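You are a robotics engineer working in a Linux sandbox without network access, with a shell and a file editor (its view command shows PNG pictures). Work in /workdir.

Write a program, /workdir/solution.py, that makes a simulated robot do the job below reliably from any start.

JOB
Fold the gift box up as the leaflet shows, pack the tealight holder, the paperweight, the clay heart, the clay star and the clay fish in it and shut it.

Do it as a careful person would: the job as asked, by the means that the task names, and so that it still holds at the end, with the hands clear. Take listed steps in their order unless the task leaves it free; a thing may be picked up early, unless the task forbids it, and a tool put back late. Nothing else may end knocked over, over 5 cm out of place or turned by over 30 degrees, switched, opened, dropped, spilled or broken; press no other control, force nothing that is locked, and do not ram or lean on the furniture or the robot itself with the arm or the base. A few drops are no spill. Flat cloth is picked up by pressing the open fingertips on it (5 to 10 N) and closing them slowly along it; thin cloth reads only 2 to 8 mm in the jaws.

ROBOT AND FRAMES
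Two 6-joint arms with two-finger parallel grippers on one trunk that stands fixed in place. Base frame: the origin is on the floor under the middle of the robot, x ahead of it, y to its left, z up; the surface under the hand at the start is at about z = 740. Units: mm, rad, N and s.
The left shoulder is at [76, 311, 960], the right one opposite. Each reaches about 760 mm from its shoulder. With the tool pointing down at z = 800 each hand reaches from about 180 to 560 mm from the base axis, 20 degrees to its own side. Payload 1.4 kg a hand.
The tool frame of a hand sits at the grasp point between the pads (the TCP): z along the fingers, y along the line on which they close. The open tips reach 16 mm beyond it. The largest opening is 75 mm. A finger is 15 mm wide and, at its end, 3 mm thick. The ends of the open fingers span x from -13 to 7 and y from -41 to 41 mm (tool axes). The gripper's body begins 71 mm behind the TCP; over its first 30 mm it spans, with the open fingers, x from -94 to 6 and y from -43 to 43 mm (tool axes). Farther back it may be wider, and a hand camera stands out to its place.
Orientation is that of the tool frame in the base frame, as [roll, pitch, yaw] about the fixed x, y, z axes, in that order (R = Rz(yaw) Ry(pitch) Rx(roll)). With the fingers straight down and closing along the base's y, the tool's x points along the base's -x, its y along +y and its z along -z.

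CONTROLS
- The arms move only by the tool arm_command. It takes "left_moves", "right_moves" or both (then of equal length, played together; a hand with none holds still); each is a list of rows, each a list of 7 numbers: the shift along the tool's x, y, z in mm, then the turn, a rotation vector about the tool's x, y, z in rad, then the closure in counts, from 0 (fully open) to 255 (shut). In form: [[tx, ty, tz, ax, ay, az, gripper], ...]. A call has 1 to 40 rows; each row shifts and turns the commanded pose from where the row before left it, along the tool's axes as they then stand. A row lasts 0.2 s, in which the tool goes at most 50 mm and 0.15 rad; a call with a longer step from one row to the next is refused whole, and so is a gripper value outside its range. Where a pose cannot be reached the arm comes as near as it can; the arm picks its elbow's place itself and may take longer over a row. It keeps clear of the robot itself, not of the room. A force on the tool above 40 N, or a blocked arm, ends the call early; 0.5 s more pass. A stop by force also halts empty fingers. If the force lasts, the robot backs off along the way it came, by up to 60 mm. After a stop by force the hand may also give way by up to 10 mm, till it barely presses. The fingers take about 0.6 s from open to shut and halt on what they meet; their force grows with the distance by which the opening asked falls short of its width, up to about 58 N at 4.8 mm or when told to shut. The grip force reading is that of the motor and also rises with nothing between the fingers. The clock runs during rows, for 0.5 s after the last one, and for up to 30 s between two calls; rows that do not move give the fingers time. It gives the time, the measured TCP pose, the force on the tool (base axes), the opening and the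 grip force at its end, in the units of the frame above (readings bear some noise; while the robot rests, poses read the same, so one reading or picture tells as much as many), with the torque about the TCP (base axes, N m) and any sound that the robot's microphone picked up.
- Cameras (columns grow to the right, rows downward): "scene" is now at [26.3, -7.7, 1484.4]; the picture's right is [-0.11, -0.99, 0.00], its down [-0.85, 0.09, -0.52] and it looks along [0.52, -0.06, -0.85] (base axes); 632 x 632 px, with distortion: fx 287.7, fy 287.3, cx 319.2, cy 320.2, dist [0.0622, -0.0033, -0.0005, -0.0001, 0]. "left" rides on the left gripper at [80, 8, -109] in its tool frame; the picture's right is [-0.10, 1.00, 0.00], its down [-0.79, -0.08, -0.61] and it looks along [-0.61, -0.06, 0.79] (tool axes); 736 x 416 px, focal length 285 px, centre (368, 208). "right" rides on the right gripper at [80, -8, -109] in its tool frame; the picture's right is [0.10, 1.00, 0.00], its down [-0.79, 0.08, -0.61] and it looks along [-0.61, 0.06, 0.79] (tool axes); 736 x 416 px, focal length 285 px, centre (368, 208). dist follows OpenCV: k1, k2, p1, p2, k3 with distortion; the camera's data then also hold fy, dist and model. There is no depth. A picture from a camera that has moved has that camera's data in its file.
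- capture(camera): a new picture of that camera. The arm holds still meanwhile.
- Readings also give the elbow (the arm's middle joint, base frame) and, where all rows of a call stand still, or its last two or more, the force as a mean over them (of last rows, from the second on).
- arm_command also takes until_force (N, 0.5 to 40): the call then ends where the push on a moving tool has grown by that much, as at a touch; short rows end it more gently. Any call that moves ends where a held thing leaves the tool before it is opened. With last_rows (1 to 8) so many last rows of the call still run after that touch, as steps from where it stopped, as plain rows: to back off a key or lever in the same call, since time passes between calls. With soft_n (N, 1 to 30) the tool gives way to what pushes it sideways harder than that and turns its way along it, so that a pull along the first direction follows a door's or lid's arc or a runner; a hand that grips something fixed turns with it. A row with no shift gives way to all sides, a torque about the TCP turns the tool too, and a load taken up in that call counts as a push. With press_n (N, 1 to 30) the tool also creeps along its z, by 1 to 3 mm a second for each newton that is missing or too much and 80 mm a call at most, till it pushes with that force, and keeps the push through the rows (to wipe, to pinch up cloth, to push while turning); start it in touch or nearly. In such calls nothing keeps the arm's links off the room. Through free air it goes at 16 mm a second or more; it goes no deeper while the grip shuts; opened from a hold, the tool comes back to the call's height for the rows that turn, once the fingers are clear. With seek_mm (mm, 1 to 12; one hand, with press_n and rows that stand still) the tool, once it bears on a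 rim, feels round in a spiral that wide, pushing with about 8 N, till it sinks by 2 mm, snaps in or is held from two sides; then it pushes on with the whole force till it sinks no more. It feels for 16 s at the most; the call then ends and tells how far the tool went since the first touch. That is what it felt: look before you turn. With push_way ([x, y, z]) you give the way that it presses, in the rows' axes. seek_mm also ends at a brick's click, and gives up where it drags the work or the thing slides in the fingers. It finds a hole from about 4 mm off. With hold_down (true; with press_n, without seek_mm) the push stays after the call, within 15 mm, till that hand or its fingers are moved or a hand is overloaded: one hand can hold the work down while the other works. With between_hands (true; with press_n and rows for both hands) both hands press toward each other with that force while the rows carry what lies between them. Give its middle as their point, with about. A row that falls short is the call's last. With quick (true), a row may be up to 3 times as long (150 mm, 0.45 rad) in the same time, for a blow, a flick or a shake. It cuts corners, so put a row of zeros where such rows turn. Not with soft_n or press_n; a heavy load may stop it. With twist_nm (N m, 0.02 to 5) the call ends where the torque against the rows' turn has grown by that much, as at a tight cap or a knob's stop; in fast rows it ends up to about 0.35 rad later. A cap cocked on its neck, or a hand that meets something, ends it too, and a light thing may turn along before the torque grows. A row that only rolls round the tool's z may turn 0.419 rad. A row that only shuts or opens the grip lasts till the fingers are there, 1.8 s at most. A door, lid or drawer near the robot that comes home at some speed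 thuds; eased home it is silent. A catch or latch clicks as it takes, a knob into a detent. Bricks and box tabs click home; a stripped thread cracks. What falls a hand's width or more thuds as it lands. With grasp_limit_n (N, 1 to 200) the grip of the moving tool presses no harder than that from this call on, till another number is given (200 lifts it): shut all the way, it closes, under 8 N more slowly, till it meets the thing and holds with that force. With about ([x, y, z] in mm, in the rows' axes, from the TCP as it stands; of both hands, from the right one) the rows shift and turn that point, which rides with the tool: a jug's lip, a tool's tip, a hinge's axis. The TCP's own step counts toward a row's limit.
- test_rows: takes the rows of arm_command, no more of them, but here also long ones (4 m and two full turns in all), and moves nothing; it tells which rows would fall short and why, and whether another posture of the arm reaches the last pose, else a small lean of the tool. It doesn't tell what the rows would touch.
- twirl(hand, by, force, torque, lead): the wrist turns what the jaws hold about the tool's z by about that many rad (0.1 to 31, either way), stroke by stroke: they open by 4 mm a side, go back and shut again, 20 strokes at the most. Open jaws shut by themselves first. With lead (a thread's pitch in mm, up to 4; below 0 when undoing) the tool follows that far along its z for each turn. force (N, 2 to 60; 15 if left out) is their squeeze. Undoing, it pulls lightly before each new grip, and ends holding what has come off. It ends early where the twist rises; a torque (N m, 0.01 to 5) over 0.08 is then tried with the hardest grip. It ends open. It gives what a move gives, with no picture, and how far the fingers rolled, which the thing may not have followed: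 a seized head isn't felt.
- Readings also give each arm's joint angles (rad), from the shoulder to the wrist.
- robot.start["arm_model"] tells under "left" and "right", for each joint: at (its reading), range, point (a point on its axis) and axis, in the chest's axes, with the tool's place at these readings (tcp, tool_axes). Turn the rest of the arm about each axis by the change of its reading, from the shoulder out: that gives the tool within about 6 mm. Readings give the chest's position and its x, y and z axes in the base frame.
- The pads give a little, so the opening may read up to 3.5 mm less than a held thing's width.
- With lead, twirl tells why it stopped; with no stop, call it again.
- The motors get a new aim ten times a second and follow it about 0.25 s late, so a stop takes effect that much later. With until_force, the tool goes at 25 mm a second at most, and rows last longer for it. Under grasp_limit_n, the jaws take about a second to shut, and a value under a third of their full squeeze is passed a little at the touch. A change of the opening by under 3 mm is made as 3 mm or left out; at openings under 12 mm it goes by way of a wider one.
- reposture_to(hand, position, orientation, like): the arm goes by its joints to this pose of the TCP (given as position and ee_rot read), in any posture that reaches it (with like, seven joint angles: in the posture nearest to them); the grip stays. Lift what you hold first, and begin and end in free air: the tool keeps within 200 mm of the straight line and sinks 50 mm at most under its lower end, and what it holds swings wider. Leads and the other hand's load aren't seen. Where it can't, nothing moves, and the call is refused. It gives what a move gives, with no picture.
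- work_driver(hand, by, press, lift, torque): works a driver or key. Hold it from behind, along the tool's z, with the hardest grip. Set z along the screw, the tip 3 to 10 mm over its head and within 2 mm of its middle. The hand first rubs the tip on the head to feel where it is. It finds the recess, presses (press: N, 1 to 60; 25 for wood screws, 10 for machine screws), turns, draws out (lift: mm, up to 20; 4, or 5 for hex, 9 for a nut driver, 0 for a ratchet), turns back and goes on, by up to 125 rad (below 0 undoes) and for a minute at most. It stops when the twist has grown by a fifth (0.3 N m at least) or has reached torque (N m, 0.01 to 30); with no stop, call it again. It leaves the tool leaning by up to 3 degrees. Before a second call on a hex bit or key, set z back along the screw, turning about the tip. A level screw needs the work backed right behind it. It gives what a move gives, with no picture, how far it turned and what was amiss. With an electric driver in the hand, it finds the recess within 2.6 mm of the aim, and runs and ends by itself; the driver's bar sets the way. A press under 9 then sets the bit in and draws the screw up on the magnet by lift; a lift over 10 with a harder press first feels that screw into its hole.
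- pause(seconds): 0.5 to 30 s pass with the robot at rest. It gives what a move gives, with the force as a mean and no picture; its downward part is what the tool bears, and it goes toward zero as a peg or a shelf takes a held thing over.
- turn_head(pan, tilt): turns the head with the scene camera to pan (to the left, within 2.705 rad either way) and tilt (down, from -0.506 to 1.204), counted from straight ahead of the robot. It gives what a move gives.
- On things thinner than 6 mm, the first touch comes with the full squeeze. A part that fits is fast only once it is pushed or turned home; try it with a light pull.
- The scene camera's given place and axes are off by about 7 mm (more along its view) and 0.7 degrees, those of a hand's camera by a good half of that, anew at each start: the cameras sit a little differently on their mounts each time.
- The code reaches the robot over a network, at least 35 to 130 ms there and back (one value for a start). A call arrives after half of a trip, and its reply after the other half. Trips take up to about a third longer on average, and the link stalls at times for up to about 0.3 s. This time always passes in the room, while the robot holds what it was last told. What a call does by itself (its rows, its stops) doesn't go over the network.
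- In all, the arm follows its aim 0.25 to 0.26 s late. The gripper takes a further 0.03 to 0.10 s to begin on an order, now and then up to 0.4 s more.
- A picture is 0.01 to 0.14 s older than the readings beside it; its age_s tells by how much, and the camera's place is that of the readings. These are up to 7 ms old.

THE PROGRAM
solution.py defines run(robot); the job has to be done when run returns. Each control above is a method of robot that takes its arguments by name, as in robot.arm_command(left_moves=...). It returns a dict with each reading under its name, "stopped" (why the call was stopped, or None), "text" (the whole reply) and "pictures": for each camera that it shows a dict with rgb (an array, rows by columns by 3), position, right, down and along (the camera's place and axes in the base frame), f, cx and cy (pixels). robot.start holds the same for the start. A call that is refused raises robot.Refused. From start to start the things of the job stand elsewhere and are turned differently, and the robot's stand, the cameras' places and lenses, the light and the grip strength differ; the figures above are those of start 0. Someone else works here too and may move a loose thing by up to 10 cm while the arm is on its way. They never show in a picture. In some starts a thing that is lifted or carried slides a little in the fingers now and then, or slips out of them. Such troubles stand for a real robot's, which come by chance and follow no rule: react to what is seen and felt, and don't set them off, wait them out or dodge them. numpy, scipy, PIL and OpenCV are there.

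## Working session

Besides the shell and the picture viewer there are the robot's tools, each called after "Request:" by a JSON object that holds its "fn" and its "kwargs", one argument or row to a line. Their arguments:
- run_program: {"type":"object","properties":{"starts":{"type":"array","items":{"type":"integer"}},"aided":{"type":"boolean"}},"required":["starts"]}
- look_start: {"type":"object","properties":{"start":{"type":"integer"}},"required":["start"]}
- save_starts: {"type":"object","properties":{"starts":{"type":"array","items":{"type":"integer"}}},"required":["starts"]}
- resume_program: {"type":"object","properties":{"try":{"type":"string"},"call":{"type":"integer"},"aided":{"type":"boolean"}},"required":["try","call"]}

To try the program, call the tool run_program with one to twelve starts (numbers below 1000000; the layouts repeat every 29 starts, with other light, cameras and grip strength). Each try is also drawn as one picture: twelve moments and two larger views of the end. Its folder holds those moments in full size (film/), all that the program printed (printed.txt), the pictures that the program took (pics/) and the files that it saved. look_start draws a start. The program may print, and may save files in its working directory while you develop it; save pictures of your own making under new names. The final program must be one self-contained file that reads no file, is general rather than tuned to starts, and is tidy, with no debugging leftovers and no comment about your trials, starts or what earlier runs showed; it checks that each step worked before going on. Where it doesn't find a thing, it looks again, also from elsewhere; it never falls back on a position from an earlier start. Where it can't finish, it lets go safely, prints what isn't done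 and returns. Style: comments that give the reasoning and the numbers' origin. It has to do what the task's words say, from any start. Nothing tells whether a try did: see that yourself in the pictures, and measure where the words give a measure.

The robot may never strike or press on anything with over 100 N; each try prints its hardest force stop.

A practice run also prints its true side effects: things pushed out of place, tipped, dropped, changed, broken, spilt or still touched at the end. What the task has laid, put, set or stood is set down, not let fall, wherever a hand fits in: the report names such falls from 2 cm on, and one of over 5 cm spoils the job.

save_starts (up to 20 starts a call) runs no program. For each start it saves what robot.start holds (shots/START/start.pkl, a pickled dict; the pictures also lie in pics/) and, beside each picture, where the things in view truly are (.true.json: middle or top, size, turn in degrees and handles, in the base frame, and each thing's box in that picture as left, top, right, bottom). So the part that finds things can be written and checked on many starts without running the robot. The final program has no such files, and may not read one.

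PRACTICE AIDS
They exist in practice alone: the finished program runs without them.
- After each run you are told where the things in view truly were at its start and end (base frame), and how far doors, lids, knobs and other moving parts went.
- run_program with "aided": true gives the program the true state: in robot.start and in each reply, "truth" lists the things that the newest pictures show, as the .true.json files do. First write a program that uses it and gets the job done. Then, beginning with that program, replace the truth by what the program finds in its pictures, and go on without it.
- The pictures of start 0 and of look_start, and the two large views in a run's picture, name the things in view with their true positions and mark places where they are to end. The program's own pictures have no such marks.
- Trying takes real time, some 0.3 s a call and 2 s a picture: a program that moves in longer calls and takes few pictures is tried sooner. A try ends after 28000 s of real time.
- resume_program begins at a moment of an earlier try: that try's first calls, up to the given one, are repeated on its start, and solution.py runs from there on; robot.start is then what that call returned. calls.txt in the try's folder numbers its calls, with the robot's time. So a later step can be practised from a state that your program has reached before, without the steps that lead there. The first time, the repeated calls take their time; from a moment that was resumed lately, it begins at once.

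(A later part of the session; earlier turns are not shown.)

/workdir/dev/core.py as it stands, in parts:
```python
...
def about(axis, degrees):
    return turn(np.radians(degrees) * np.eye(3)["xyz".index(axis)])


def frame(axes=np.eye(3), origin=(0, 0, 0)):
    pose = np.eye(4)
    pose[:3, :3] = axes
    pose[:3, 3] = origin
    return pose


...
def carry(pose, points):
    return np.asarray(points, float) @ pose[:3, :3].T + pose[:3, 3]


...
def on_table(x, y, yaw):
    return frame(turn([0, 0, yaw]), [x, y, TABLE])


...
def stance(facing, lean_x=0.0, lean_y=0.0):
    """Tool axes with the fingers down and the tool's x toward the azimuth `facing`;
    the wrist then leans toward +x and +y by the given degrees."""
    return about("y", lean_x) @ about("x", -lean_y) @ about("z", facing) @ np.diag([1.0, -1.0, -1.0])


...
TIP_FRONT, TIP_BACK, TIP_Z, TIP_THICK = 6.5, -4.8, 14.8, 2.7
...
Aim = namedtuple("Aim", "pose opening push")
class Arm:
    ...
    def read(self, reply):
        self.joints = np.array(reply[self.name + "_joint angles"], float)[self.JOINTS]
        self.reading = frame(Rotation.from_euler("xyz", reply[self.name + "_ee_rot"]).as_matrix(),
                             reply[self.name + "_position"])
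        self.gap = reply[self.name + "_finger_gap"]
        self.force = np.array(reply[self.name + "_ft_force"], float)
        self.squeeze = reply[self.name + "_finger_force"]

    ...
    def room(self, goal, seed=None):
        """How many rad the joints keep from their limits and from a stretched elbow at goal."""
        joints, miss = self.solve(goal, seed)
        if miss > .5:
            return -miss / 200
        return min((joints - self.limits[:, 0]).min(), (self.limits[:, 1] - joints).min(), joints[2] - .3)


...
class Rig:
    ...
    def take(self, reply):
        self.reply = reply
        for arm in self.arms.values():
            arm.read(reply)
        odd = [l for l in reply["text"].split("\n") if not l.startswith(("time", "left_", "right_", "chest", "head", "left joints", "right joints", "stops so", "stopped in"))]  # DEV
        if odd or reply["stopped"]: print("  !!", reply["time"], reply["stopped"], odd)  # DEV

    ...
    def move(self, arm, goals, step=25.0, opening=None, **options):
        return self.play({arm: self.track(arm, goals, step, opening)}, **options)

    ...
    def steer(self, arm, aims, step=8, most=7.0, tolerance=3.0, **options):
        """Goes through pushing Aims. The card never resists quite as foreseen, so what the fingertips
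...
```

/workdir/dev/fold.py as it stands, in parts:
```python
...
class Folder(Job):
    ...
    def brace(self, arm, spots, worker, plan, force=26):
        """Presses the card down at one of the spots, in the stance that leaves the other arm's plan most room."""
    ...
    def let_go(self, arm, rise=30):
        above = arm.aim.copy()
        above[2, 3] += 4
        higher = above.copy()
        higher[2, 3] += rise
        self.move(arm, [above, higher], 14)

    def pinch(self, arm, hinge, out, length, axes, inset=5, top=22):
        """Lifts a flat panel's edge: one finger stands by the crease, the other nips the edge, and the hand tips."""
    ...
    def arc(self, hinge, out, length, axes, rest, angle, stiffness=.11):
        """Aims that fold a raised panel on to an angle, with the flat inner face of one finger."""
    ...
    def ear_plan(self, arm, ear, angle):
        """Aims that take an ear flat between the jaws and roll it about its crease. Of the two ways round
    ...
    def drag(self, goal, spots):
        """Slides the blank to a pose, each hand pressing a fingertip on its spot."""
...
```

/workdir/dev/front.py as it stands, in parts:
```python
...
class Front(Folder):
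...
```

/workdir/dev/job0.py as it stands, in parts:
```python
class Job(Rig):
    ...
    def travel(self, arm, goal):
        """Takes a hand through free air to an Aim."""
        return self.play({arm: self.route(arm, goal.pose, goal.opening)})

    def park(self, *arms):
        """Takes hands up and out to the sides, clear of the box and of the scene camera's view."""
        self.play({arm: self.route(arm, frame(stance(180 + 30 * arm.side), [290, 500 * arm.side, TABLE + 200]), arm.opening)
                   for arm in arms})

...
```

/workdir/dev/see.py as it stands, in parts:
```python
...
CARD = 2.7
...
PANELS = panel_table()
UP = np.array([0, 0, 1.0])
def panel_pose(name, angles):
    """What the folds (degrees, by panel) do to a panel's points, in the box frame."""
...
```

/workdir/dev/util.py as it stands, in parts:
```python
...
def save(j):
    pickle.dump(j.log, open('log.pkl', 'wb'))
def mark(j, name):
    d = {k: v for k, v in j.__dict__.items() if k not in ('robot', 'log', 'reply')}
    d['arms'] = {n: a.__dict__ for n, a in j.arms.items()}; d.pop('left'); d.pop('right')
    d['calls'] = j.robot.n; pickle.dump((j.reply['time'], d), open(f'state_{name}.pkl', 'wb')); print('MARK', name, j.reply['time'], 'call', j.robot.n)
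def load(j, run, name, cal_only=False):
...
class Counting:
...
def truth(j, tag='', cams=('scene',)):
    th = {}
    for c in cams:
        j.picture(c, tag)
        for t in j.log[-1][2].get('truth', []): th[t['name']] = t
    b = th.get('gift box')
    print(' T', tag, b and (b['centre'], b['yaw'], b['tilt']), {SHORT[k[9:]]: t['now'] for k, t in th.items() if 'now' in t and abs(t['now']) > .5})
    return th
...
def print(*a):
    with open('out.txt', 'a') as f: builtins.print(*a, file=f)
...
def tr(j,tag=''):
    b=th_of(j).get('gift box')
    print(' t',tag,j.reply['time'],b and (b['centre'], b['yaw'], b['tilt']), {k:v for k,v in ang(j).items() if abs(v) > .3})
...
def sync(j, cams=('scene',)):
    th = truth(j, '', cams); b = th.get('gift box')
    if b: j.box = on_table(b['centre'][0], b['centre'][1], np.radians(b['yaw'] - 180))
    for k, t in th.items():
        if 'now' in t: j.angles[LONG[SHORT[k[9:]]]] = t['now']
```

```bash
cd /workdir
cat > dev/e19.py <<'E'
def run(robot):
    j=Front(Counting(robot));L,R=j.left,j.right;load(j,'051','pinched');sync(j)
    P=PANELS['near wing'];j.pinch(R,P.hinge,P.out,42.8,stance(270,0,10));j.park(R);sync(j,('scene','right'));j.angles['far wing']=6.7;mark(j,'pinched');j.loud=('nw','fwg','flap','box')
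    for name,lx,ang_ in (('near wing',0,158),('far wing',0,158),('flap',0,95)):
        P=PANELS[name]
        plan=j.arc(P.hinge+([0,0,0] if name=='flap' else [0,15,0]),P.out,43,stance(180,0,-5) if name=='flap' else stance(270,lx,-28),max(j.angles[name],6),ang_)
        j.travel(R,plan[0][0]);j.nearest=999
        j.brace(L,[(0,-160)] if name=='flap' else [(-P.out[0]*x,-210) for x in (20,35,50)],R,sum(plan,[]));sync(j,('right',))
        lift,fold,leave=plan
        j.move(R,lift[1:],10);tr(j);j.steer(R,fold,most=4);j.take(j.robot.pause(seconds=5));tr(j);j.move(R,leave,14);tr(j)
        j.let_go(L);j.park(L,R);sync(j);print('nearest',j.nearest)
    mark(j,'wings')
    save(j)
E
dev/mk.sh core.py see.py job0.py fold.py front.py util.py e19.py
```

```text
(no output)
```

Request:
{"fn": "resume_program", "kwargs": {
  "try": "runs/051_start18",
  "call": 338,
  "aided": true
}}

```text
start 18: the program ran to its end; ended at 1125 s after 79 calls; force stops 0; side effects: none; picture: runs/052_start18/film.png
truly, at the start (base frame, mm): gift box middle [412.0, 99.0, 741.0], turned -178.0 degrees; tealight holder middle [312.0, -414.0, 749.0], turned 127.0 degrees; gift box inside top [412.0, 97.0, 743.0], turned -178.0 degrees; paperweight middle [535.0, -299.0, 749.0], turned -63.0 degrees; clay heart middle [388.0, 496.0, 748.0], turned 177.0 degrees; clay star middle [292.0, 346.0, 748.0], turned -171.0 degrees; clay fish middle [554.0, 331.0, 748.0], turned 111.0 degrees; gift box right lid wing middle [307.0, -127.0, 741.0], turned to 0.0 degrees (shut 90.0, open 0.0); gift box right back ear middle [294.0, -17.0, 741.0], turned to 0.0 degrees (shut 90.0, open 0.0); gift box lid middle [419.0, -121.0, 741.0], turned to 0.0 degrees (shut 90.0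, open 0.0); gift box back wall middle [416.0, -14.0, 741.0], turned to -0.0 degrees (shut 90.0, open 0.0); gift box lid flap middle [422.0, -223.0, 741.0], turned to 0.0 degrees (shut 90.0, open 0.0); gift box right side middle [290.0, 95.0, 741.0], turned to 0.0 degrees (shut 90.0, open 0.0); gift box left lid wing middle [531.0, -120.0, 741.0], turned to 0.0 degrees (shut 90.0, open 0.0); gift box left back ear middle [538.0, -9.0, 741.0], turned to 0.0 degrees (shut 90.0, open 0.0); gift box left side middle [534.0, 102.0, 741.0], turned to 0.0 degrees (shut 90.0, open 0.0)
truly, at the end (base frame, mm): gift box middle [409.0, 75.0, 742.0], turned -179.0 degrees; tealight holder middle [312.0, -414.0, 749.0], turned 127.0 degrees; gift box inside top [409.0, 73.0, 743.0], turned -179.0 degrees; paperweight middle [535.0, -299.0, 749.0], turned -63.0 degrees; clay heart middle [388.0, 496.0, 748.0], turned 177.0 degrees; clay star middle [292.0, 346.0, 748.0], turned -171.0 degrees; clay fish middle [554.0, 331.0, 748.0], turned 111.0 degrees; gift box lid flap middle [415.0, -239.0, 757.0], turned to 48.8 degrees (shut 90.0, open 0.0); gift box wall top middle [407.0, 159.0, 793.0], turned to 82.9 degrees (shut 90.0, open 0.0); gift box front wall middle [407.0, 162.0, 767.0], turned to 89.5 degrees (shut 90.0, open 0.0); gift box right lid wing middle [324.0, -149.0, 761.0], turned to 99.1 degrees (shut 90.0, open 0.0); gift box inner wall middle [407.0, 155.0, 768.0], turned to 96.2 degrees (shut 90.0, open 0.0); gift box lid middle [413.0, -144.0, 741.0], turned to 0.0 degrees (shut 90.0, open 0.0); gift box left lid wing middle [502.0, -146.0, 761.0], turned to 97.7 degrees (shut 90.0, open 0.0)
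truly, parts that move: gift box right lid wing turns from 90 (shut) to 0 (open) degrees: 0 at the start, -0.1 to 168.7 on the way, 99.1 at the end; gift box right back ear turns from 90 (shut) to 0 (open) degrees: 0 at the start, 0 to 65.1 on the way, 64.6 at the end; gift box lid turns from 90 (shut) to 0 (open) degrees: 0 at the start, -0.1 to 0.7 on the way, 0 at the end; gift box back wall turns from 90 (shut) to 0 (open) degrees: -0 at the start, -0.1 to -0 on the way, -0 at the end; gift box lid flap turns from 90 (shut) to 0 (open) degrees: 0 at the start, 0 to 86.7 on the way, 48.8 at the end; gift box right side turns from 90 (shut) to 0 (open) degrees: 0 at the start, 0 to 90.4 on the way, 89.9 at the end; gift box left lid wing turns from 90 (shut) to 0 (open) degrees: 0 at the start, 0 to 167 on the way, 97.7 at the end; gift box left back ear turns from 90 (shut) to 0 (open) degrees: 0 at the start, 0 to 60.6 on the way, 60 at the end
```

```bash
cd /workdir && dev/o | sed -E "s/'(iw|fw|top|fs|ns|ffe|nfe|nbe|fbe)': [-0-9.]+,? ?//g" | cut -c1-200
```

```text
14:18
 T  ([412.0, 70.0, 742.0], -178.0, 0) {'flap': 8.8, }
pinch 8.600000000000001 11.5 [ -89.7 -231.8    0.6] [-141.1 -232.2   -1.3] [-0.6 -0.1 27.5]
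-8.799999999999997 0.1 [-0.4 -1.1 24.6]
 t  936.9 ([411.0, 71.0, 742.0], -179.0, 0) {'nw': 0.5, 'flap': 8.8, 'fwg': 6.7, }
 t  941.4 ([411.0, 71.0, 742.0], -179.0, 0) {'nw': 0.5, 'flap': 8.8, 'fwg': 6.7, }
-8.799999999999997 0.0
 t rest 945.4 ([411.0, 70.0, 742.0], -179.0, 0) {'nw': 0.5, 'flap': 8.8, 'fwg': 6.7, }
pinch 8.5 13.1 [ -92.  -233.6   -0. ] [-143.3 -233.6   -1.9] [ 0.   1.9 27.9]
6.700000000000003 10.8 [-4.7  0.2 28.3]
 t  963.6 ([410.0, 70.0, 742.0], -179.0, 0) {'nw': 28.9, 'flap': 8.8, 'fwg': 6.7, }
 t  968.2 ([410.0, 70.0, 742.0], -179.0, 0) {'nw': 28.9, 'flap': 8.8, 'fwg': 6.7, }
6.600000000000001 10.9
 t rest 972.2 ([410.0, 71.0, 742.0], -179.0, 0) {'nw': 11.4, 'flap': 8.8, 'fwg': 6.7, }
 T  ([410.0, 71.0, 742.0], -179.0, 0) {'flap': 8.8, 'nw': 11.4, }
MARK pinched 980.7 call 356
brace 26 (np.float64(50.0), -210) (-30, 0, 35, array([33., 52., 84., 52., 41.]))
 T  ([410.0, 71.0, 742.0], -179.0, 0) {'nw': 11.4, 'fwg': 6.7, 'flap': 8.8, }
 t  1000.9 ([412.0, 71.0, 742.0], -179.0, 0) {'nw': 29.2, 'fwg': 6.7, 'flap': 8.8, }
   s [ -88.1 -214.3   28.2] miss [ 4.6 -2.2  5.9] F [5.6 0.  1.7] 63.1 2.8 nw=36.0 fwg=6.7 flap=8.8 box=None [413.0, 71.0, 742.0]
   s [ -88.1 -214.3   28.2] miss [ 3.3 -1.4  3.4] F [ 5.6 -1.   3.9] 60.8 3.1 nw=40.0 fwg=6.7 flap=8.8 box=None [413.0, 71.0, 742.0]
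   s [ -86.2 -214.3   33.3] miss [-3.4 -1.5 -2.1] F [ 6.3 -1.6  4.7] 51.4 3.1 nw=62.7 fwg=6.7 flap=8.8 box=None [414.0, 71.0, 742.0]
   s [ -82.3 -214.3   36. ] miss [-21.6  -3.   -4.1] F [ 6.7 -1.7  3.6] 38.9 2.2 nw=106.6 fwg=6.7 flap=8.8 box=None [414.0, 71.0, 742.0]
   s [ -82.3 -214.3   36. ] miss [-19.1  -3.1  -4.6] F [ 5.2 -1.7  3.7] 33.4 1.7 nw=106.5 fwg=6.7 flap=8.8 box=None [414.0, 71.0, 742.0]
   s [ -73.1 -214.3   35.3] miss [-14.2  -2.7  -3.3] F [ 5.  -1.5  2. ] 33.4 1.9 nw=113.6 fwg=6.7 flap=8.8 box=None [414.0, 71.0, 742.0]
   s [ -65.6 -214.3   33.9] miss [-13.2  -2.8  -1.7] F [ 4.8 -1.4 -0.3] 33.4 1.8 nw=124.8 fwg=6.7 flap=8.8 box=None [414.0, 71.0, 742.0]
   s [ -58.8 -214.3   30.7] miss [-12.2  -2.8  -0.3] F [ 4.3 -1.3 -2.5] 33.4 1.7 nw=136.3 fwg=6.7 flap=8.8 box=None [414.0, 71.0, 742.0]
   s [ -52.9 -214.3   25.9] miss [-10.5  -2.5   0.8] F [ 3.4 -1.3 -4.5] 33.3 0.8 nw=147.6 fwg=6.7 flap=8.8 box=None [414.0, 71.0, 742.0]
   s [ -48.4 -214.3   19.8] miss [-10.4  -2.7   2.3] F [ 2.  -1.3 -6.1] 33.1 0.5 nw=161.8 fwg=6.7 flap=8.8 box=None [414.0, 71.0, 742.0]
   s [ -46.9 -214.3   16.9] miss [-9.7 -2.8  3.6] F [ 1.3 -1.3 -6.6] 33.1 0.0 nw=168.5 fwg=6.7 flap=8.8 box=None [414.0, 71.0, 742.0]
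 t  1017.3 ([414.0, 71.0, 742.0], -178.0, 0) {'nw': 168.7, 'fwg': 6.7, 'flap': 8.8, }
 t  1019.3 ([414.0, 71.0, 742.0], -178.0, 0) {'nw': 99.2, 'fwg': 6.7, 'flap': 8.8, }
 T  ([413.0, 73.0, 742.0], -178.0, 0) {'flap': 8.8, 'nw': 99.2, }
nearest 33.55150645270993
brace 1 (np.float64(-50.0), -210) (-60, -18, 20, array([  6.,  25.,   5., 152.,  42.]))
 T  ([413.0, 73.0, 742.0], -178.0, 0) {'nw': 99.2, 'fwg': 6.7, 'flap': 8.8, }
 t  1049.7 ([411.0, 73.0, 742.0], -179.0, 0) {'fwg': 22.3, 'nw': 99.2, 'flap': 8.8, }
   s [  88.1 -214.3   28.2] miss [-0.3 -3.1  6.6] F [-5.6 -0.   1.7] 63.0 2.7 nw=99.1 fwg=30.5 flap=8.8 box=None [409.0, 73.0, 742.0]
   s [  88.1 -214.3   28.2] miss [ 0.2 -2.4  3.1] F [-6.1 -0.7  3.3] 60.6 3.1 nw=99.1 fwg=35.3 flap=8.8 box=None [409.0, 73.0, 742.0]
   s [  86.2 -214.3   33.3] miss [ 2.9 -2.9 -2.7] F [-6.9 -1.2  3.5] 48.4 2.6 nw=99.1 fwg=55.7 flap=8.8 box=None [409.0, 73.0, 742.0]
   s [  82.3 -214.3   36. ] miss [ 4.6 -2.7 -4.8] F [-7.1 -1.4  2.2] 38.5 2.5 nw=99.1 fwg=72.2 flap=8.8 box=None [409.0, 73.0, 742.0]
   s [  82.3 -214.3   36. ] miss [ 9.2 -1.7 -1.6] F [-6.5 -1.4  1.1] 33.4 2.3 nw=99.1 fwg=81.9 flap=8.8 box=None [409.0, 73.0, 742.0]
   s [  82.3 -214.3   36. ] miss [ 9.3 -1.3 -0.3] F [-5.5 -1.5  0.3] 33.4 1.4 nw=99.1 fwg=82.0 flap=8.8 box=None [409.0, 73.0, 742.0]
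   s [  73.1 -214.3   35.3] miss [ 4.4 -1.4 -0.9] F [-5.2 -1.6 -1.4] 33.4 1.8 nw=99.1 fwg=87.6 flap=8.8 box=None [409.0, 73.0, 742.0]
   s [  65.6 -214.3   33.9] miss [ 1.3 -0.4  2.9] F [-4.9 -1.7 -3.7] 33.6 2.4 nw=99.1 fwg=94.7 flap=8.8 box=None [409.0, 73.0, 742.0]
   s [  58.8 -214.3   30.7] miss [-5.6  0.7  5.9] F [-4.6 -1.8 -5.2] 33.6 2.4 nw=99.1 fwg=94.6 flap=8.8 box=None [409.0, 73.0, 742.0]
   s [  58.8 -214.3   30.7] miss [-3.4  1.3  6.2] F [-5.5 -2.1 -3.5] 33.8 3.7 nw=99.1 fwg=98.9 flap=8.8 box=None [409.0, 73.0, 742.0]
   s [  58.8 -214.3   30.7] miss [-2.   1.5  6.3] F [-6.2 -2.3 -1.9] 33.8 3.2 nw=99.1 fwg=102.9 flap=8.8 box=None [409.0, 73.0, 742.0]
   s [  52.9 -214.3   25.9] miss [-0.3  1.   4.7] F [-5.9 -1.9 -3.4] 33.8 2.7 nw=99.1 fwg=126.0 flap=8.8 box=None [409.0, 73.0, 742.0]
   s [  48.4 -214.3   19.8] miss [0.9 1.1 4.6] F [-4.6 -1.6 -5.1] 33.6 2.0 nw=99.1 fwg=149.3 flap=8.8 box=None [409.0, 73.0, 742.0]
   s [  46.9 -214.3   16.9] miss [2.2 1.  6.6] F [-4.  -1.3 -5.7] 33.4 2.1 nw=99.1 fwg=166.2 flap=8.8 box=None [409.0, 73.0, 742.0]
 t  1069.2 ([409.0, 73.0, 742.0], -179.0, 0) {'fwg': 167.0, 'nw': 99.1, 'flap': 8.8, }
 t  1071.2 ([409.0, 73.0, 742.0], -179.0, 0) {'nw': 99.1, 'fwg': 97.7, 'flap': 8.8, }
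 T  ([409.0, 73.0, 742.0], -179.0, 0) {'flap': 8.8, 'nw': 99.1, 'fwg': 97.7}
nearest -14.584347255845117
brace 36 (0, -160) (0, -18, 20, array([ 55.,  74.,  48., 180.,  42.]))
 T  ([409.0, 73.0, 742.0], -179.0, 0) {'flap': 8.8, 'fwg': 97.7, 'nw': 99.1, }
 t  1100.4 ([409.0, 74.0, 742.0], -179.0, 0) {'flap': 20.5, 'fwg': 97.7, 'nw': 99.1, }
   s [   0.9 -296.7   27.8] miss [-0.7 -0.9  8.4] F [-0.   5.6  1.7] 62.8 2.1 nw=99.1 fwg=97.7 flap=29.4 box=None [409.0, 75.0, 741.0]
   s [   0.9 -296.7   27.8] miss [-1.  -1.7  5.8] F [-0.3  5.3  4. ] 60.4 2.7 nw=99.1 fwg=97.7 flap=33.9 box=None [409.0, 75.0, 742.0]
   s [   0.9 -296.7   27.8] miss [-1.4 -2.3  2.7] F [-0.5  4.9  5.6] 60.3 2.1 nw=99.1 fwg=97.7 flap=35.4 box=None [409.0, 75.0, 741.0]
   s [   0.8 -294.8   32.2] miss [-0.9 -9.5 -3.3] F [-0.5  5.3  5. ] 47.5 1.6 nw=99.1 fwg=97.7 flap=63.6 box=None [409.0, 76.0, 741.0]
   s [   0.9 -290.8   34.4] miss [-1.3 -8.9 -3.3] F [-0.5  4.8  3.8] 34.4 2.0 nw=99.1 fwg=97.7 flap=78.1 box=None [409.0, 76.0, 741.0]
   s [   0.9 -282.2   33.8] miss [-0.3 -6.  -3. ] F [-0.5  4.4  1.9] 34.4 1.3 nw=99.1 fwg=97.7 flap=86.3 box=None [409.0, 76.0, 742.0]
 t  1112.9 ([409.0, 76.0, 741.0], -179.0, 0) {'flap': 86.7, 'fwg': 97.7, 'nw': 99.1, }
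 t  1114.9 ([409.0, 76.0, 742.0], -179.0, 0) {'flap': 48.8, 'fwg': 97.7, 'nw': 99.1, }
 T  ([409.0, 75.0, 742.0], -179.0, 0) {'flap': 48.8, 'nw': 99.1, 'fwg': 97.7}
nearest 57.99582586071763
MARK wings 1124.8 call 417
```

```bash
cd /workdir
cat > dev/lid.py <<'E'


def lid_face(name, reach, back, lid, flap=0.0):
    """A point on the outside of the lid or its flap, the way that the panel extends, and the way into it."""
    panel, pose = PANELS[name], panel_pose(name, {"back": back, "lid": lid, "flap": flap})
    return carry(pose, panel.hinge * [1, 1, 0] + reach * panel.out), pose[:3, :3] @ panel.out, pose[:3, 2]


class Lid(Front):
    def touch(self, axes, place, force=(0, 0, 0)):
        """The Aim that has the middle of the shut fingertips at a place."""
        tip = axes @ [1, 0, TIP_Z]
        return Aim(self.box @ frame(axes, place - tip), 0, np.r_[self.box[:3, :3] @ force, self.box[:3, :3] @ np.cross(tip, force)])

    def lid_hoist_plan(self):
        def aim(back, flap, opening, rise=0):
            point, onward, inward = lid_face("flap", 20, back, 0, flap)
            return self.touch(stance(180, 0, back + max(flap, 60) - 90), point + CARD / 2 * inward + rise * onward)._replace(opening=opening)

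        rest = self.angles["flap"]
        take = [aim(0, rest, 50, 45), aim(0, rest, 50), aim(0, rest, 25)] + [aim(0, 60, 0)] * 4
        hoist = [aim(back, 60, 0) for back in np.linspace(6, 55, 9)]
        return take, hoist, [aim(28, 60, 0), aim(28, 60, 50), aim(28, 60, 50), aim(28, 60, 50, 45)]

    def lid_push_plan(self, first, last):
        axes, lid = stance(180, 0, -40), self.angles["lid"]

        def aim(total, off=0):
            back = min(total - lid, 90)
            if total < 58:
                point, _, inward = lid_face("lid", 163, back, total - back)
                point = point + 24 * axes[:, 2] + 6 * axes[:, 1] * -1
            else:
                point, _, inward = lid_face("lid", 140, back, total - back)
                point = point - 3 * inward
            return self.touch(axes, point - off * np.array([0, 1, 0]), (off == 0) * 1.2 * inward)

        return [aim(first, 60), aim(first, 25)], [aim(total) for total in np.linspace(first, last, int((last - first) / 9) + 2)]

    def tuck_plan(self):
        axes = stance(180, 0, 45)

        def aim(lid, flap, off=0):
            point, _, inward = lid_face("flap", 27, 90, lid, flap)
            return self.touch(axes, point - (2 + off) * inward, (off == 0) * np.interp(flap, [45, 85], [1, 6.5]) * inward)

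        return [aim(62, 50, 40), aim(62, 50, 12)], [aim(63, 60)], [aim(*pair) for pair in ((64, 75), (66, 90), (68, 101), (72, 102), (77, 101))]
E
cat > dev/e20.py <<'E'
def run(robot):
    j=Lid(Counting(robot));L,R=j.left,j.right;load(j,'052','wings');sync(j);j.loud=('bw','lid','flap','nw','fwg','box')
    take,hoist,drop=j.lid_hoist_plan();near,push=j.lid_push_plan(26,112)
    j.travel(R,take[0]);j.nearest=999;j.brace(L,[(0,20),(0,40)],R,take+hoist+push,16)
    j.move(R,take[1:],12,grasp_limit_n=30);tr(j,'take');j.move(R,hoist,12);tr(j,'hoist');j.take(j.robot.pause(seconds=3));j.move(R,drop,14);tr(j,'drop')
    sync(j,('right',));near,push=j.lid_push_plan(j.angles['back']+j.angles['lid'],112)
    j.travel(R,near[0]);j.move(R,near[1:],14);j.move(R,push,10);tr(j,'pushed');truth(j,'pushed',('right','left'));j.take(j.robot.pause(seconds=3))
    j.move(R,j.lid_push_plan(45,112)[1][::-1]+j.lid_push_plan(45,112)[0][::-1],20);print(j.nearest);j.let_go(L);j.park(L,R);sync(j);mark(j,'back')
    save(j)
E
dev/mk.sh core.py see.py job0.py fold.py front.py lid.py util.py e20.py
```

```text
(no output)
```

Request:
{"fn": "resume_program", "kwargs": {
  "try": "runs/052_start18",
  "call": 417,
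  "aided": true
}}

```text
start 18: the program ran to its end; ended at 1180 s after 19 calls; force stops 2, the hardest at 40 N; side effects: none; picture: runs/053_start18/film.png
truly, at the start (base frame, mm): gift box middle [412.0, 99.0, 741.0], turned -178.0 degrees; tealight holder middle [312.0, -414.0, 749.0], turned 127.0 degrees; gift box inside top [412.0, 97.0, 743.0], turned -178.0 degrees; paperweight middle [535.0, -299.0, 749.0], turned -63.0 degrees; clay heart middle [388.0, 496.0, 748.0], turned 177.0 degrees; clay star middle [292.0, 346.0, 748.0], turned -171.0 degrees; clay fish middle [554.0, 331.0, 748.0], turned 111.0 degrees; gift box right lid wing middle [307.0, -127.0, 741.0], turned to 0.0 degrees (shut 90.0, open 0.0); gift box right back ear middle [294.0, -17.0, 741.0], turned to 0.0 degrees (shut 90.0, open 0.0); gift box lid middle [419.0, -121.0, 741.0], turned to 0.0 degrees (shut 90.0, open 0.0); gift box back wall middle [416.0, -14.0, 741.0], turned to -0.0 degrees (shut 90.0, open 0.0); gift box lid flap middle [422.0, -223.0, 741.0], turned to 0.0 degrees (shut 90.0, open 0.0); gift box right side middle [290.0, 95.0, 741.0], turned to 0.0 degrees (shut 90.0, open 0.0); gift box left lid wing middle [531.0, -120.0, 741.0], turned to 0.0 degrees (shut 90.0, open 0.0); gift box left back ear middle [538.0, -9.0, 741.0], turned to 0.0 degrees (shut 90.0, open 0.0); gift box left side middle [534.0, 102.0, 741.0], turned to 0.0 degrees (shut 90.0, open 0.0)
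truly, at the end (base frame, mm): gift box middle [409.0, 185.0, 742.0], turned -179.0 degrees; tealight holder middle [312.0, -414.0, 749.0], turned 127.0 degrees; gift box inside top [409.0, 183.0, 743.0], turned -179.0 degrees; paperweight middle [535.0, -299.0, 749.0], turned -63.0 degrees; clay heart middle [388.0, 496.0, 748.0], turned 177.0 degrees; clay star middle [292.0, 346.0, 748.0], turned -171.0 degrees; clay fish middle [554.0, 331.0, 748.0], turned 111.0 degrees; gift box wall top middle [407.0, 268.0, 793.0], turned to 83.0 degrees (shut 90.0, open 0.0); gift box front wall middle [407.0, 271.0, 767.0], turned to 89.5 degrees (shut 90.0, open 0.0); gift box inner wall middle [407.0, 264.0, 768.0], turned to 96.1 degrees (shut 90.0, open 0.0); gift box right side middle [312.0, 183.0, 767.0], turned to 89.0 degrees (shut 90.0, open 0.0); gift box left side middle [506.0, 187.0, 767.0], turned to 88.8 degrees (shut 90.0, open 0.0); gift box lid flap middle [414.0, -94.0, 850.0], turned to 48.6 degrees (shut 90.0, open 0.0); gift box right back ear middle [340.0, 88.0, 767.0], turned to 64.4 degrees (shut 90.0, open 0.0)
truly, parts that move: gift box right lid wing turns from 90 (shut) to 0 (open) degrees: 0 at the start, 0 to 168.7 on the way, 99 at the end; gift box right back ear turns from 90 (shut) to 0 (open) degrees: 0 at the start, 0 to 64.7 on the way, 64.4 at the end; gift box lid turns from 90 (shut) to 0 (open) degrees: 0 at the start, 0 to 66.7 on the way, 32.6 at the end; gift box back wall turns from 90 (shut) to 0 (open) degrees: -0 at the start, -0.1 to 5.6 on the way, -0.1 at the end; gift box lid flap turns from 90 (shut) to 0 (open) degrees: 0 at the start, 0 to 86.7 on the way, 48.6 at the end; gift box right side turns from 90 (shut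) to 0 (open) degrees: 0 at the start, 0 to 90.1 on the way, 89 at the end; gift box left lid wing turns from 90 (shut) to 0 (open) degrees: 0 at the start, 0 to 167 on the way, 97.6 at the end; gift box left back ear turns from 90 (shut) to 0 (open) degrees: 0 at the start, 0 to 60.4 on the way, 60.1 at the end
```

```bash
cd /workdir && dev/o | sed -E "s/'(iw|fw|top|fs|ns|ffe|nfe)': [-0-9.]+,? ?//g" | cut -c1-200
```

```text
14:29
 T  ([409.0, 75.0, 742.0], -179.0, 0) {'flap': 48.8, 'nw': 99.1, 'fwg': 97.7}
brace 39 (0, 20) (-60, 0, 25, array([ 44.,  45.,  55., 168.,  43.]))
 t take 1140.4 ([409.0, 75.0, 741.0], -179.0, 0) {'flap': 56.6, 'fwg': 97.7}
  !! miss right 5.9 [0.5 0.8 0.9 1.5 1.9 0.5]
  !! miss right 30.2 [0.5 0.8 0.8 1.5 1.9 0.6]
  !! miss right 63.8 [0.6 0.9 0.7 1.5 1.9 0.6]
 t hoist 1146.9 ([423.0, 82.0, 741.0], -172.0, 0) {'flap': 32.2, 'lid': 66.7, 'bw': 5.5, 'nbe': 64.6}
  !! miss right 12.4 [0.5 0.8 0.9 1.5 1.9 0.5]
 t drop 1154.4 ([415.0, 83.0, 741.0], -178.0, 0) {'flap': 49.0, 'nbe': 64.5, 'fbe': 60.4}
 T  ([415.0, 83.0, 741.0], -178.0, 0) {'flap': 49.0, 'nbe': 64.5, 'fbe': 60.4}
  !! 1158.7 stopped in row 3 (right hand): the force on the tool passed its limit at 40 N (the readings are from after the stop); the commanded pose is now the measured one []
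  !! 1160.5 stopped in row 6 (right hand): the force on the tool passed its limit at 40 N (the readings are from after the stop); the commanded pose is now the measured one []
 t pushed 1160.5 ([415.0, 82.0, 742.0], -178.0, 0) {'flap': 48.9, 'nbe': 64.5, 'fbe': 60.4}
 T pushed ([415.0, 82.0, 742.0], -178.0, 0) {'flap': 48.9, 'nbe': 64.5, 'fbe': 60.4}
36.89383996287182
 T  ([409.0, 185.0, 742.0], -179.0, 0) {'flap': 48.6, 'nbe': 64.4}
MARK back 1180.1 call 436
```

```bash
cd /workdir
python - <<'E'
s=open('/workdir/dev/lid.py').read()
s=s.replace("stance(180, 0, back + max(flap, 60) - 90)","about('x', 90 - back - max(flap, 60)) @ stance(180, -25)")
s=s.replace("np.linspace(6, 55, 9)","np.linspace(6, 50, 8)").replace("aim(28, 60","aim(24, 60")
s=s.replace("axes, lid = stance(180, 0, -40)","axes, lid = stance(180, -15, -40)")
open('/workdir/dev/lid.py','w').write(s)
E
cat > dev/e20.py <<'E'
def run(robot):
    j=Lid(Counting(robot));L,R=j.left,j.right;load(j,'052','wings');sync(j);j.loud=('bw','lid','flap','nw','fwg','box')
    for ear in ('near back ear','far back ear'):
        take,roll,leave=j.ear_plan(R,ear,162)
        j.travel(R,take[0]);ax=stance(180,0,38);top=np.array([0,83.5,54.])
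        j.travel(L,j.touch(ax,top+12*UP));j.move(L,[j.touch(ax,top),j.touch(ax,top,-18*UP)],8);tr(j,'top');print(j.tip(L))
        j.move(R,take[1:]+take[-1:]*4,12,grasp_limit_n=30);j.move(R,roll,10);tr(j);j.take(j.robot.pause(seconds=5));j.move(R,leave,12);tr(j)
        j.let_go(L);j.park(L,R);sync(j)
    mark(j,'ears')
    take,hoist,drop=j.lid_hoist_plan();near,push=j.lid_push_plan(26,112)
    print([round(R.room(a.pose),2) for a in take+hoist+drop+near+push])
    j.travel(R,take[0]);j.nearest=999;j.brace(L,[(0,20),(0,40)],R,take+hoist+push,16)
    j.move(R,take[1:],12,grasp_limit_n=30);tr(j,'take');j.move(R,hoist,12);tr(j,'hoist');j.take(j.robot.pause(seconds=3));j.move(R,drop,14);tr(j,'drop')
    sync(j,('right','scene'));assert j.angles['back']>15;near,push=j.lid_push_plan(j.angles['back']+j.angles['lid'],112)
    j.travel(R,near[0]);j.move(R,near[1:],14);j.move(R,push,10);tr(j,'pushed');truth(j,'pushed',('right','left'));j.take(j.robot.pause(seconds=3))
    j.move(R,j.lid_push_plan(45,112)[1][::-1]+j.lid_push_plan(45,112)[0][::-1],20);print(j.nearest);j.let_go(L);j.park(L,R);sync(j);mark(j,'back')
    save(j)
E
dev/mk.sh core.py see.py job0.py fold.py front.py lid.py util.py e20.py
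```

```text
(no output)
```

Request:
{"fn": "resume_program", "kwargs": {
  "try": "runs/052_start18",
  "call": 417,
  "aided": true
}}

```text
start 18: the program crashed; ended at 1166 s after 11 calls; force stops 0; side effects: none; picture: runs/054_start18/film.png
truly, at the start (base frame, mm): gift box middle [412.0, 99.0, 741.0], turned -178.0 degrees; tealight holder middle [312.0, -414.0, 749.0], turned 127.0 degrees; gift box inside top [412.0, 97.0, 743.0], turned -178.0 degrees; paperweight middle [535.0, -299.0, 749.0], turned -63.0 degrees; clay heart middle [388.0, 496.0, 748.0], turned 177.0 degrees; clay star middle [292.0, 346.0, 748.0], turned -171.0 degrees; clay fish middle [554.0, 331.0, 748.0], turned 111.0 degrees; gift box right lid wing middle [307.0, -127.0, 741.0], turned to 0.0 degrees (shut 90.0, open 0.0); gift box right back ear middle [294.0, -17.0, 741.0], turned to 0.0 degrees (shut 90.0, open 0.0); gift box lid middle [419.0, -121.0, 741.0], turned to 0.0 degrees (shut 90.0, open 0.0); gift box back wall middle [416.0, -14.0, 741.0], turned to -0.0 degrees (shut 90.0, open 0.0); gift box lid flap middle [422.0, -223.0, 741.0], turned to 0.0 degrees (shut 90.0, open 0.0); gift box right side middle [290.0, 95.0, 741.0], turned to 0.0 degrees (shut 90.0, open 0.0); gift box left lid wing middle [531.0, -120.0, 741.0], turned to 0.0 degrees (shut 90.0, open 0.0); gift box left back ear middle [538.0, -9.0, 741.0], turned to 0.0 degrees (shut 90.0, open 0.0); gift box left side middle [534.0, 102.0, 741.0], turned to 0.0 degrees (shut 90.0, open 0.0)
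truly, at the end (base frame, mm): gift box middle [408.0, 75.0, 742.0], turned -179.0 degrees; tealight holder middle [312.0, -414.0, 749.0], turned 127.0 degrees; gift box inside top [408.0, 73.0, 743.0], turned -179.0 degrees; paperweight middle [535.0, -299.0, 749.0], turned -63.0 degrees; clay heart middle [388.0, 496.0, 748.0], turned 177.0 degrees; clay star middle [292.0, 346.0, 748.0], turned -171.0 degrees; clay fish middle [554.0, 331.0, 748.0], turned 111.0 degrees; gift box lid flap middle [416.0, -239.0, 757.0], turned to 48.8 degrees (shut 90.0, open 0.0); gift box wall top middle [406.0, 158.0, 792.0], turned to 94.1 degrees (shut 90.0, open 0.0); gift box front wall middle [406.0, 162.0, 767.0], turned to 89.5 degrees (shut 90.0, open 0.0); gift box inner wall middle [406.0, 155.0, 767.0], turned to 85.1 degrees (shut 90.0, open 0.0); gift box right lid wing middle [325.0, -150.0, 761.0], turned to 99.1 degrees (shut 90.0, open 0.0); gift box lid middle [413.0, -144.0, 741.0], turned to 0.0 degrees (shut 90.0, open 0.0); gift box left lid wing middle [503.0, -145.0, 761.0], turned to 97.7 degrees (shut 90.0, open 0.0)
truly, parts that move: gift box right lid wing turns from 90 (shut) to 0 (open) degrees: 0 at the start, 0 to 99.1 on the way, 99.1 at the end; gift box right back ear turns from 90 (shut) to 0 (open) degrees: 0 at the start, 0 to 161.3 on the way, 93.4 at the end; gift box lid turns from 90 (shut) to 0 (open) degrees: 0 at the start, 0 to 0 on the way, 0 at the end; gift box back wall turns from 90 (shut) to 0 (open) degrees: -0 at the start, -1.4 to -0 on the way, -0 at the end; gift box lid flap turns from 90 (shut) to 0 (open) degrees: 0 at the start, 0 to 48.8 on the way, 48.8 at the end; gift box right side turns from 90 (shut) to 0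 (open) degrees: 0 at the start, 0 to 89.9 on the way, 89.8 at the end; gift box left lid wing turns from 90 (shut) to 0 (open) degrees: 0 at the start, 0 to 97.7 on the way, 97.7 at the end; gift box left back ear turns from 90 (shut) to 0 (open) degrees: 0 at the start, 0 to 60 on the way, 60 at the end
Traceback (most recent call last):
  File "solution.py", line 1083, in run
    take,roll,leave=j.ear_plan(R,ear,162)
                    ~~~~~~~~~~^^^^^^^^^^^
  File "solution.py", line 830, in ear_plan
    raise Trouble(f"the {ear} is out of reach")
<run_path>.Trouble: the far back ear is out of reach
```

```bash
cd /workdir && dev/o | sed -E "s/'(iw|fw|fs|ns|ffe|nfe)': [-0-9.]+,? ?//g" | cut -c1-260
```

```text
14:32
 T  ([409.0, 75.0, 742.0], -179.0, 0) {'flap': 48.8, 'top': 82.9, 'nw': 99.1, 'fwg': 97.7}
near back ear (0.45, (180, 0, 0))
 t top 1138.4 ([409.0, 75.0, 742.0], -179.0, 0) {'top': 91.2, 'nbe': 64.6, 'nw': 99.1, 'fbe': 60.0}
[ 2.5 87.8 51.9]
 t  1147.7 ([409.0, 75.0, 743.0], -179.0, 1) {'top': 92.9, 'nbe': 161.3, 'bw': -1.4, 'fbe': 60.0, 'nw': 99.1}
 t  1157.7 ([408.0, 75.0, 741.0], -179.0, 0) {'top': 94.0, 'nbe': 93.4, 'fbe': 60.0, 'nw': 99.1}
 T  ([408.0, 75.0, 742.0], -179.0, 0) {'flap': 48.8, 'top': 94.1, 'nw': 99.1, 'fwg': 97.7}
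far back ear (np.float64(-0.06968698514722901), (0, 10, 0))
  File "solution.py", line 1083, in run
    take,roll,leave=j.ear_plan(R,ear,162)
                    ~~~~~~~~~~^^^^^^^^^^^
  File "solution.py", line 830, in ear_plan
    raise Trouble(f"the {ear} is out of reach")
<run_path>.Trouble: the far back ear is out of reach
```

```bash
cd /workdir
python - <<'E'
s=open('/workdir/dev/e20.py').read()
s=s.replace("    for ear in ('near","    j.drag(on_table(398,30,0),{L:(0,10),R:(0,-200)});sync(j)\n    for ear in ('near").replace("[0,83.5,54.]","[0,81.5,54.]")
open('/workdir/dev/e20.py','w').write(s)
E
dev/mk.sh core.py see.py job0.py fold.py front.py lid.py util.py e20.py
```

```text
(no output)
```

Request:
{"fn": "resume_program", "kwargs": {
  "try": "runs/052_start18",
  "call": 417,
  "aided": true
}}

```text
start 18: the program crashed; ended at 1262 s after 39 calls; force stops 0; side effects: gift is still touched; picture: runs/055_start18/film.png
truly, at the start (base frame, mm): gift box middle [412.0, 99.0, 741.0], turned -178.0 degrees; tealight holder middle [312.0, -414.0, 749.0], turned 127.0 degrees; gift box inside top [412.0, 97.0, 743.0], turned -178.0 degrees; paperweight middle [535.0, -299.0, 749.0], turned -63.0 degrees; clay heart middle [388.0, 496.0, 748.0], turned 177.0 degrees; clay star middle [292.0, 346.0, 748.0], turned -171.0 degrees; clay fish middle [554.0, 331.0, 748.0], turned 111.0 degrees; gift box right lid wing middle [307.0, -127.0, 741.0], turned to 0.0 degrees (shut 90.0, open 0.0); gift box right back ear middle [294.0, -17.0, 741.0], turned to 0.0 degrees (shut 90.0, open 0.0); gift box lid middle [419.0, -121.0, 741.0], turned to 0.0 degrees (shut 90.0, open 0.0); gift box back wall middle [416.0, -14.0, 741.0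], turned to -0.0 degrees (shut 90.0, open 0.0); gift box lid flap middle [422.0, -223.0, 741.0], turned to 0.0 degrees (shut 90.0, open 0.0); gift box right side middle [290.0, 95.0, 741.0], turned to 0.0 degrees (shut 90.0, open 0.0); gift box left lid wing middle [531.0, -120.0, 741.0], turned to 0.0 degrees (shut 90.0, open 0.0); gift box left back ear middle [538.0, -9.0, 741.0], turned to 0.0 degrees (shut 90.0, open 0.0); gift box left side middle [534.0, 102.0, 741.0], turned to 0.0 degrees (shut 90.0, open 0.0)
truly, at the end (base frame, mm): gift box middle [396.0, 45.0, 741.0], turned -179.0 degrees; tealight holder middle [312.0, -414.0, 749.0], turned 127.0 degrees; gift box inside top [396.0, 43.0, 743.0], turned -179.0 degrees; paperweight middle [535.0, -299.0, 749.0], turned -63.0 degrees; clay heart middle [388.0, 496.0, 748.0], turned 177.0 degrees; clay star middle [292.0, 346.0, 748.0], turned -171.0 degrees; clay fish middle [554.0, 331.0, 748.0], turned 111.0 degrees; gift box inner wall middle [394.0, 125.0, 767.0], turned to 84.3 degrees (shut 90.0, open 0.0); gift box front wall middle [394.0, 132.0, 767.0], turned to 89.5 degrees (shut 90.0, open 0.0); gift box wall top middle [394.0, 128.0, 792.0], turned to 94.9 degrees (shut 90.0, open 0.0); gift box left front ear middle [461.0, 130.0, 767.0], turned to 89.6 degrees (shut 90.0, open 0.0); gift box lid flap middle [402.0, -260.0, 808.0], turned to 48.9 degrees (shut 90.0, open 0.0); gift box left side middle [492.0, 47.0, 767.0], turned to 89.8 degrees (shut 90.0, open 0.0); gift box right side middle [299.0, 43.0, 767.0], turned to 89.8 degrees (shut 90.0, open 0.0); gift box left back ear middle [465.0, -37.0, 767.0], turned to 88.8 degrees (shut 90.0, open 0.0); gift box right back ear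 middle [329.0, -38.0, 767.0], turned to 93.3 degrees (shut 90.0, open 0.0)
truly, parts that move: gift box right lid wing turns from 90 (shut) to 0 (open) degrees: 0 at the start, 0 to 99.1 on the way, 99 at the end; gift box right back ear turns from 90 (shut) to 0 (open) degrees: 0 at the start, 0 to 161 on the way, 93.3 at the end; gift box lid turns from 90 (shut) to 0 (open) degrees: 0 at the start, 0 to 12.5 on the way, 12.5 at the end; gift box back wall turns from 90 (shut) to 0 (open) degrees: -0 at the start, -1.6 to 13.4 on the way, 13.4 at the end; gift box lid flap turns from 90 (shut) to 0 (open) degrees: 0 at the start, 0 to 56 on the way, 48.9 at the end; gift box right side turns from 90 (shut) to 0 (open) degrees: 0 at the start, 0 to 89.9 on the way, 89.8 at the end; gift box left lid wing turns from 90 (shut) to 0 (open) degrees: 0 at the start, 0 to 97.7 on the way, 97.7 at the end; gift box left back ear turns from 90 (shut) to 0 (open) degrees: 0 at the start, 0 to 151.3 on the way, 88.8 at the end
Traceback (most recent call last):
  File "solution.py", line 1094, in run
    sync(j,('right','scene'));assert j.angles['back']>15;near,push=j.lid_push_plan(j.angles['back']+j.angles['lid'],112)
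                                     ^^^^^^^^^^^^^^^^^^^
AssertionError
```

```bash
cd /workdir && dev/o | sed -E "s/'(iw|fw|fs|ns|ffe|nfe)': [-0-9.]+,? ?//g" | cut -c1-260
```

```text
14:35
 T  ([409.0, 75.0, 742.0], -179.0, 0) {'flap': 48.8, 'top': 82.9, 'nw': 99.1, 'fwg': 97.7}
 t  1140.6 ([398.0, 45.0, 741.0], -179.0, 0) {'fwg': 97.7, 'top': 82.9, 'nw': 99.1, 'flap': 48.3}
 T  ([398.0, 45.0, 742.0], -179.0, 0) {'flap': 48.3, 'nw': 99.1, 'top': 83.0, 'fwg': 97.7, }
near back ear (0.45, (180, 0, 0))
 t top 1165.0 ([398.0, 45.0, 742.0], -179.0, 0) {'top': 91.8, 'nbe': 64.6, 'bw': -0.5, 'nw': 99.1, 'fbe': 60.0}
[ 2.9 85.8 51.8]
 t  1174.1 ([398.0, 44.0, 743.0], -178.0, 1) {'top': 93.9, 'nbe': 161.0, 'bw': -1.5, 'fbe': 60.0, 'nw': 99.1}
 t  1184.1 ([397.0, 44.0, 741.0], -179.0, 0) {'top': 94.8, 'nbe': 93.4, 'fbe': 60.0, 'nw': 99.1}
 T  ([397.0, 44.0, 742.0], -179.0, 0) {'flap': 48.3, 'nw': 99.1, 'top': 94.8, 'fwg': 97.7, }
far back ear (np.float64(0.16947723381499835), (0, 10, 0))
 t top 1205.6 ([397.0, 44.0, 742.0], -179.0, 0) {'top': 94.9, 'fbe': 60.0, 'fwg': 97.7, 'nbe': 93.4}
[ 1.5 85.3 51.1]
 t  1214.8 ([397.0, 45.0, 744.0], -179.0, 2) {'top': 94.9, 'fbe': 151.1, 'bw': -1.6, 'nbe': 93.3, 'fwg': 97.7}
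 t  1224.8 ([397.0, 45.0, 742.0], -179.0, 0) {'top': 94.9, 'fbe': 88.9, 'nbe': 93.3, 'fwg': 97.7}
 T  ([396.0, 45.0, 742.0], -179.0, 0) {'flap': 48.3, 'nw': 99.0, 'top': 94.9, 'fwg': 97.7}
MARK ears 1233.1 call 447
[np.float64(0.82), np.float64(0.74), np.float64(0.74), np.float64(0.74), np.float64(0.74), np.float64(0.74), np.float64(0.74), np.float64(0.73), np.float64(0.75), np.float64(0.79), np.float64(0.85), np.float64(0.93), np.float64(0.96), np.float64(0.82), np.floa
brace 38 (0, 20) (-60, 0, 25, array([ 42.,  46.,  57., 171.,  43.]))
 t take 1248.9 ([396.0, 45.0, 741.0], -179.0, 0) {'flap': 56.0, 'top': 94.9, 'fbe': 88.8, 'nbe': 93.3}
 t hoist 1254.4 ([396.0, 45.0, 741.0], -179.0, 0) {'flap': 55.7, 'top': 94.9, 'lid': 12.5, 'fbe': 88.8, 'nbe': 93.3}
 t drop 1261.8 ([396.0, 45.0, 741.0], -179.0, 0) {'top': 94.9, 'flap': 48.9, 'fbe': 88.8, 'nbe': 93.3, 'bw': 13.4}
 T  ([396.0, 45.0, 741.0], -179.0, 0) {'top': 94.9, 'flap': 48.9, 'fbe': 88.8, 'nbe': 93.3}
  File "<frozen runpy>", line 203, in _run_module_as_main
  File "<frozen runpy>", line 88, in _run_code
  File "solution.py", line 1094, in run
    sync(j,('right','scene'));assert j.angles['back']>15;near,push=j.lid_push_plan(j.angles['back']+j.angles['lid'],112)
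                                     ^^^^^^^^^^^^^^^^^^^
AssertionError
```

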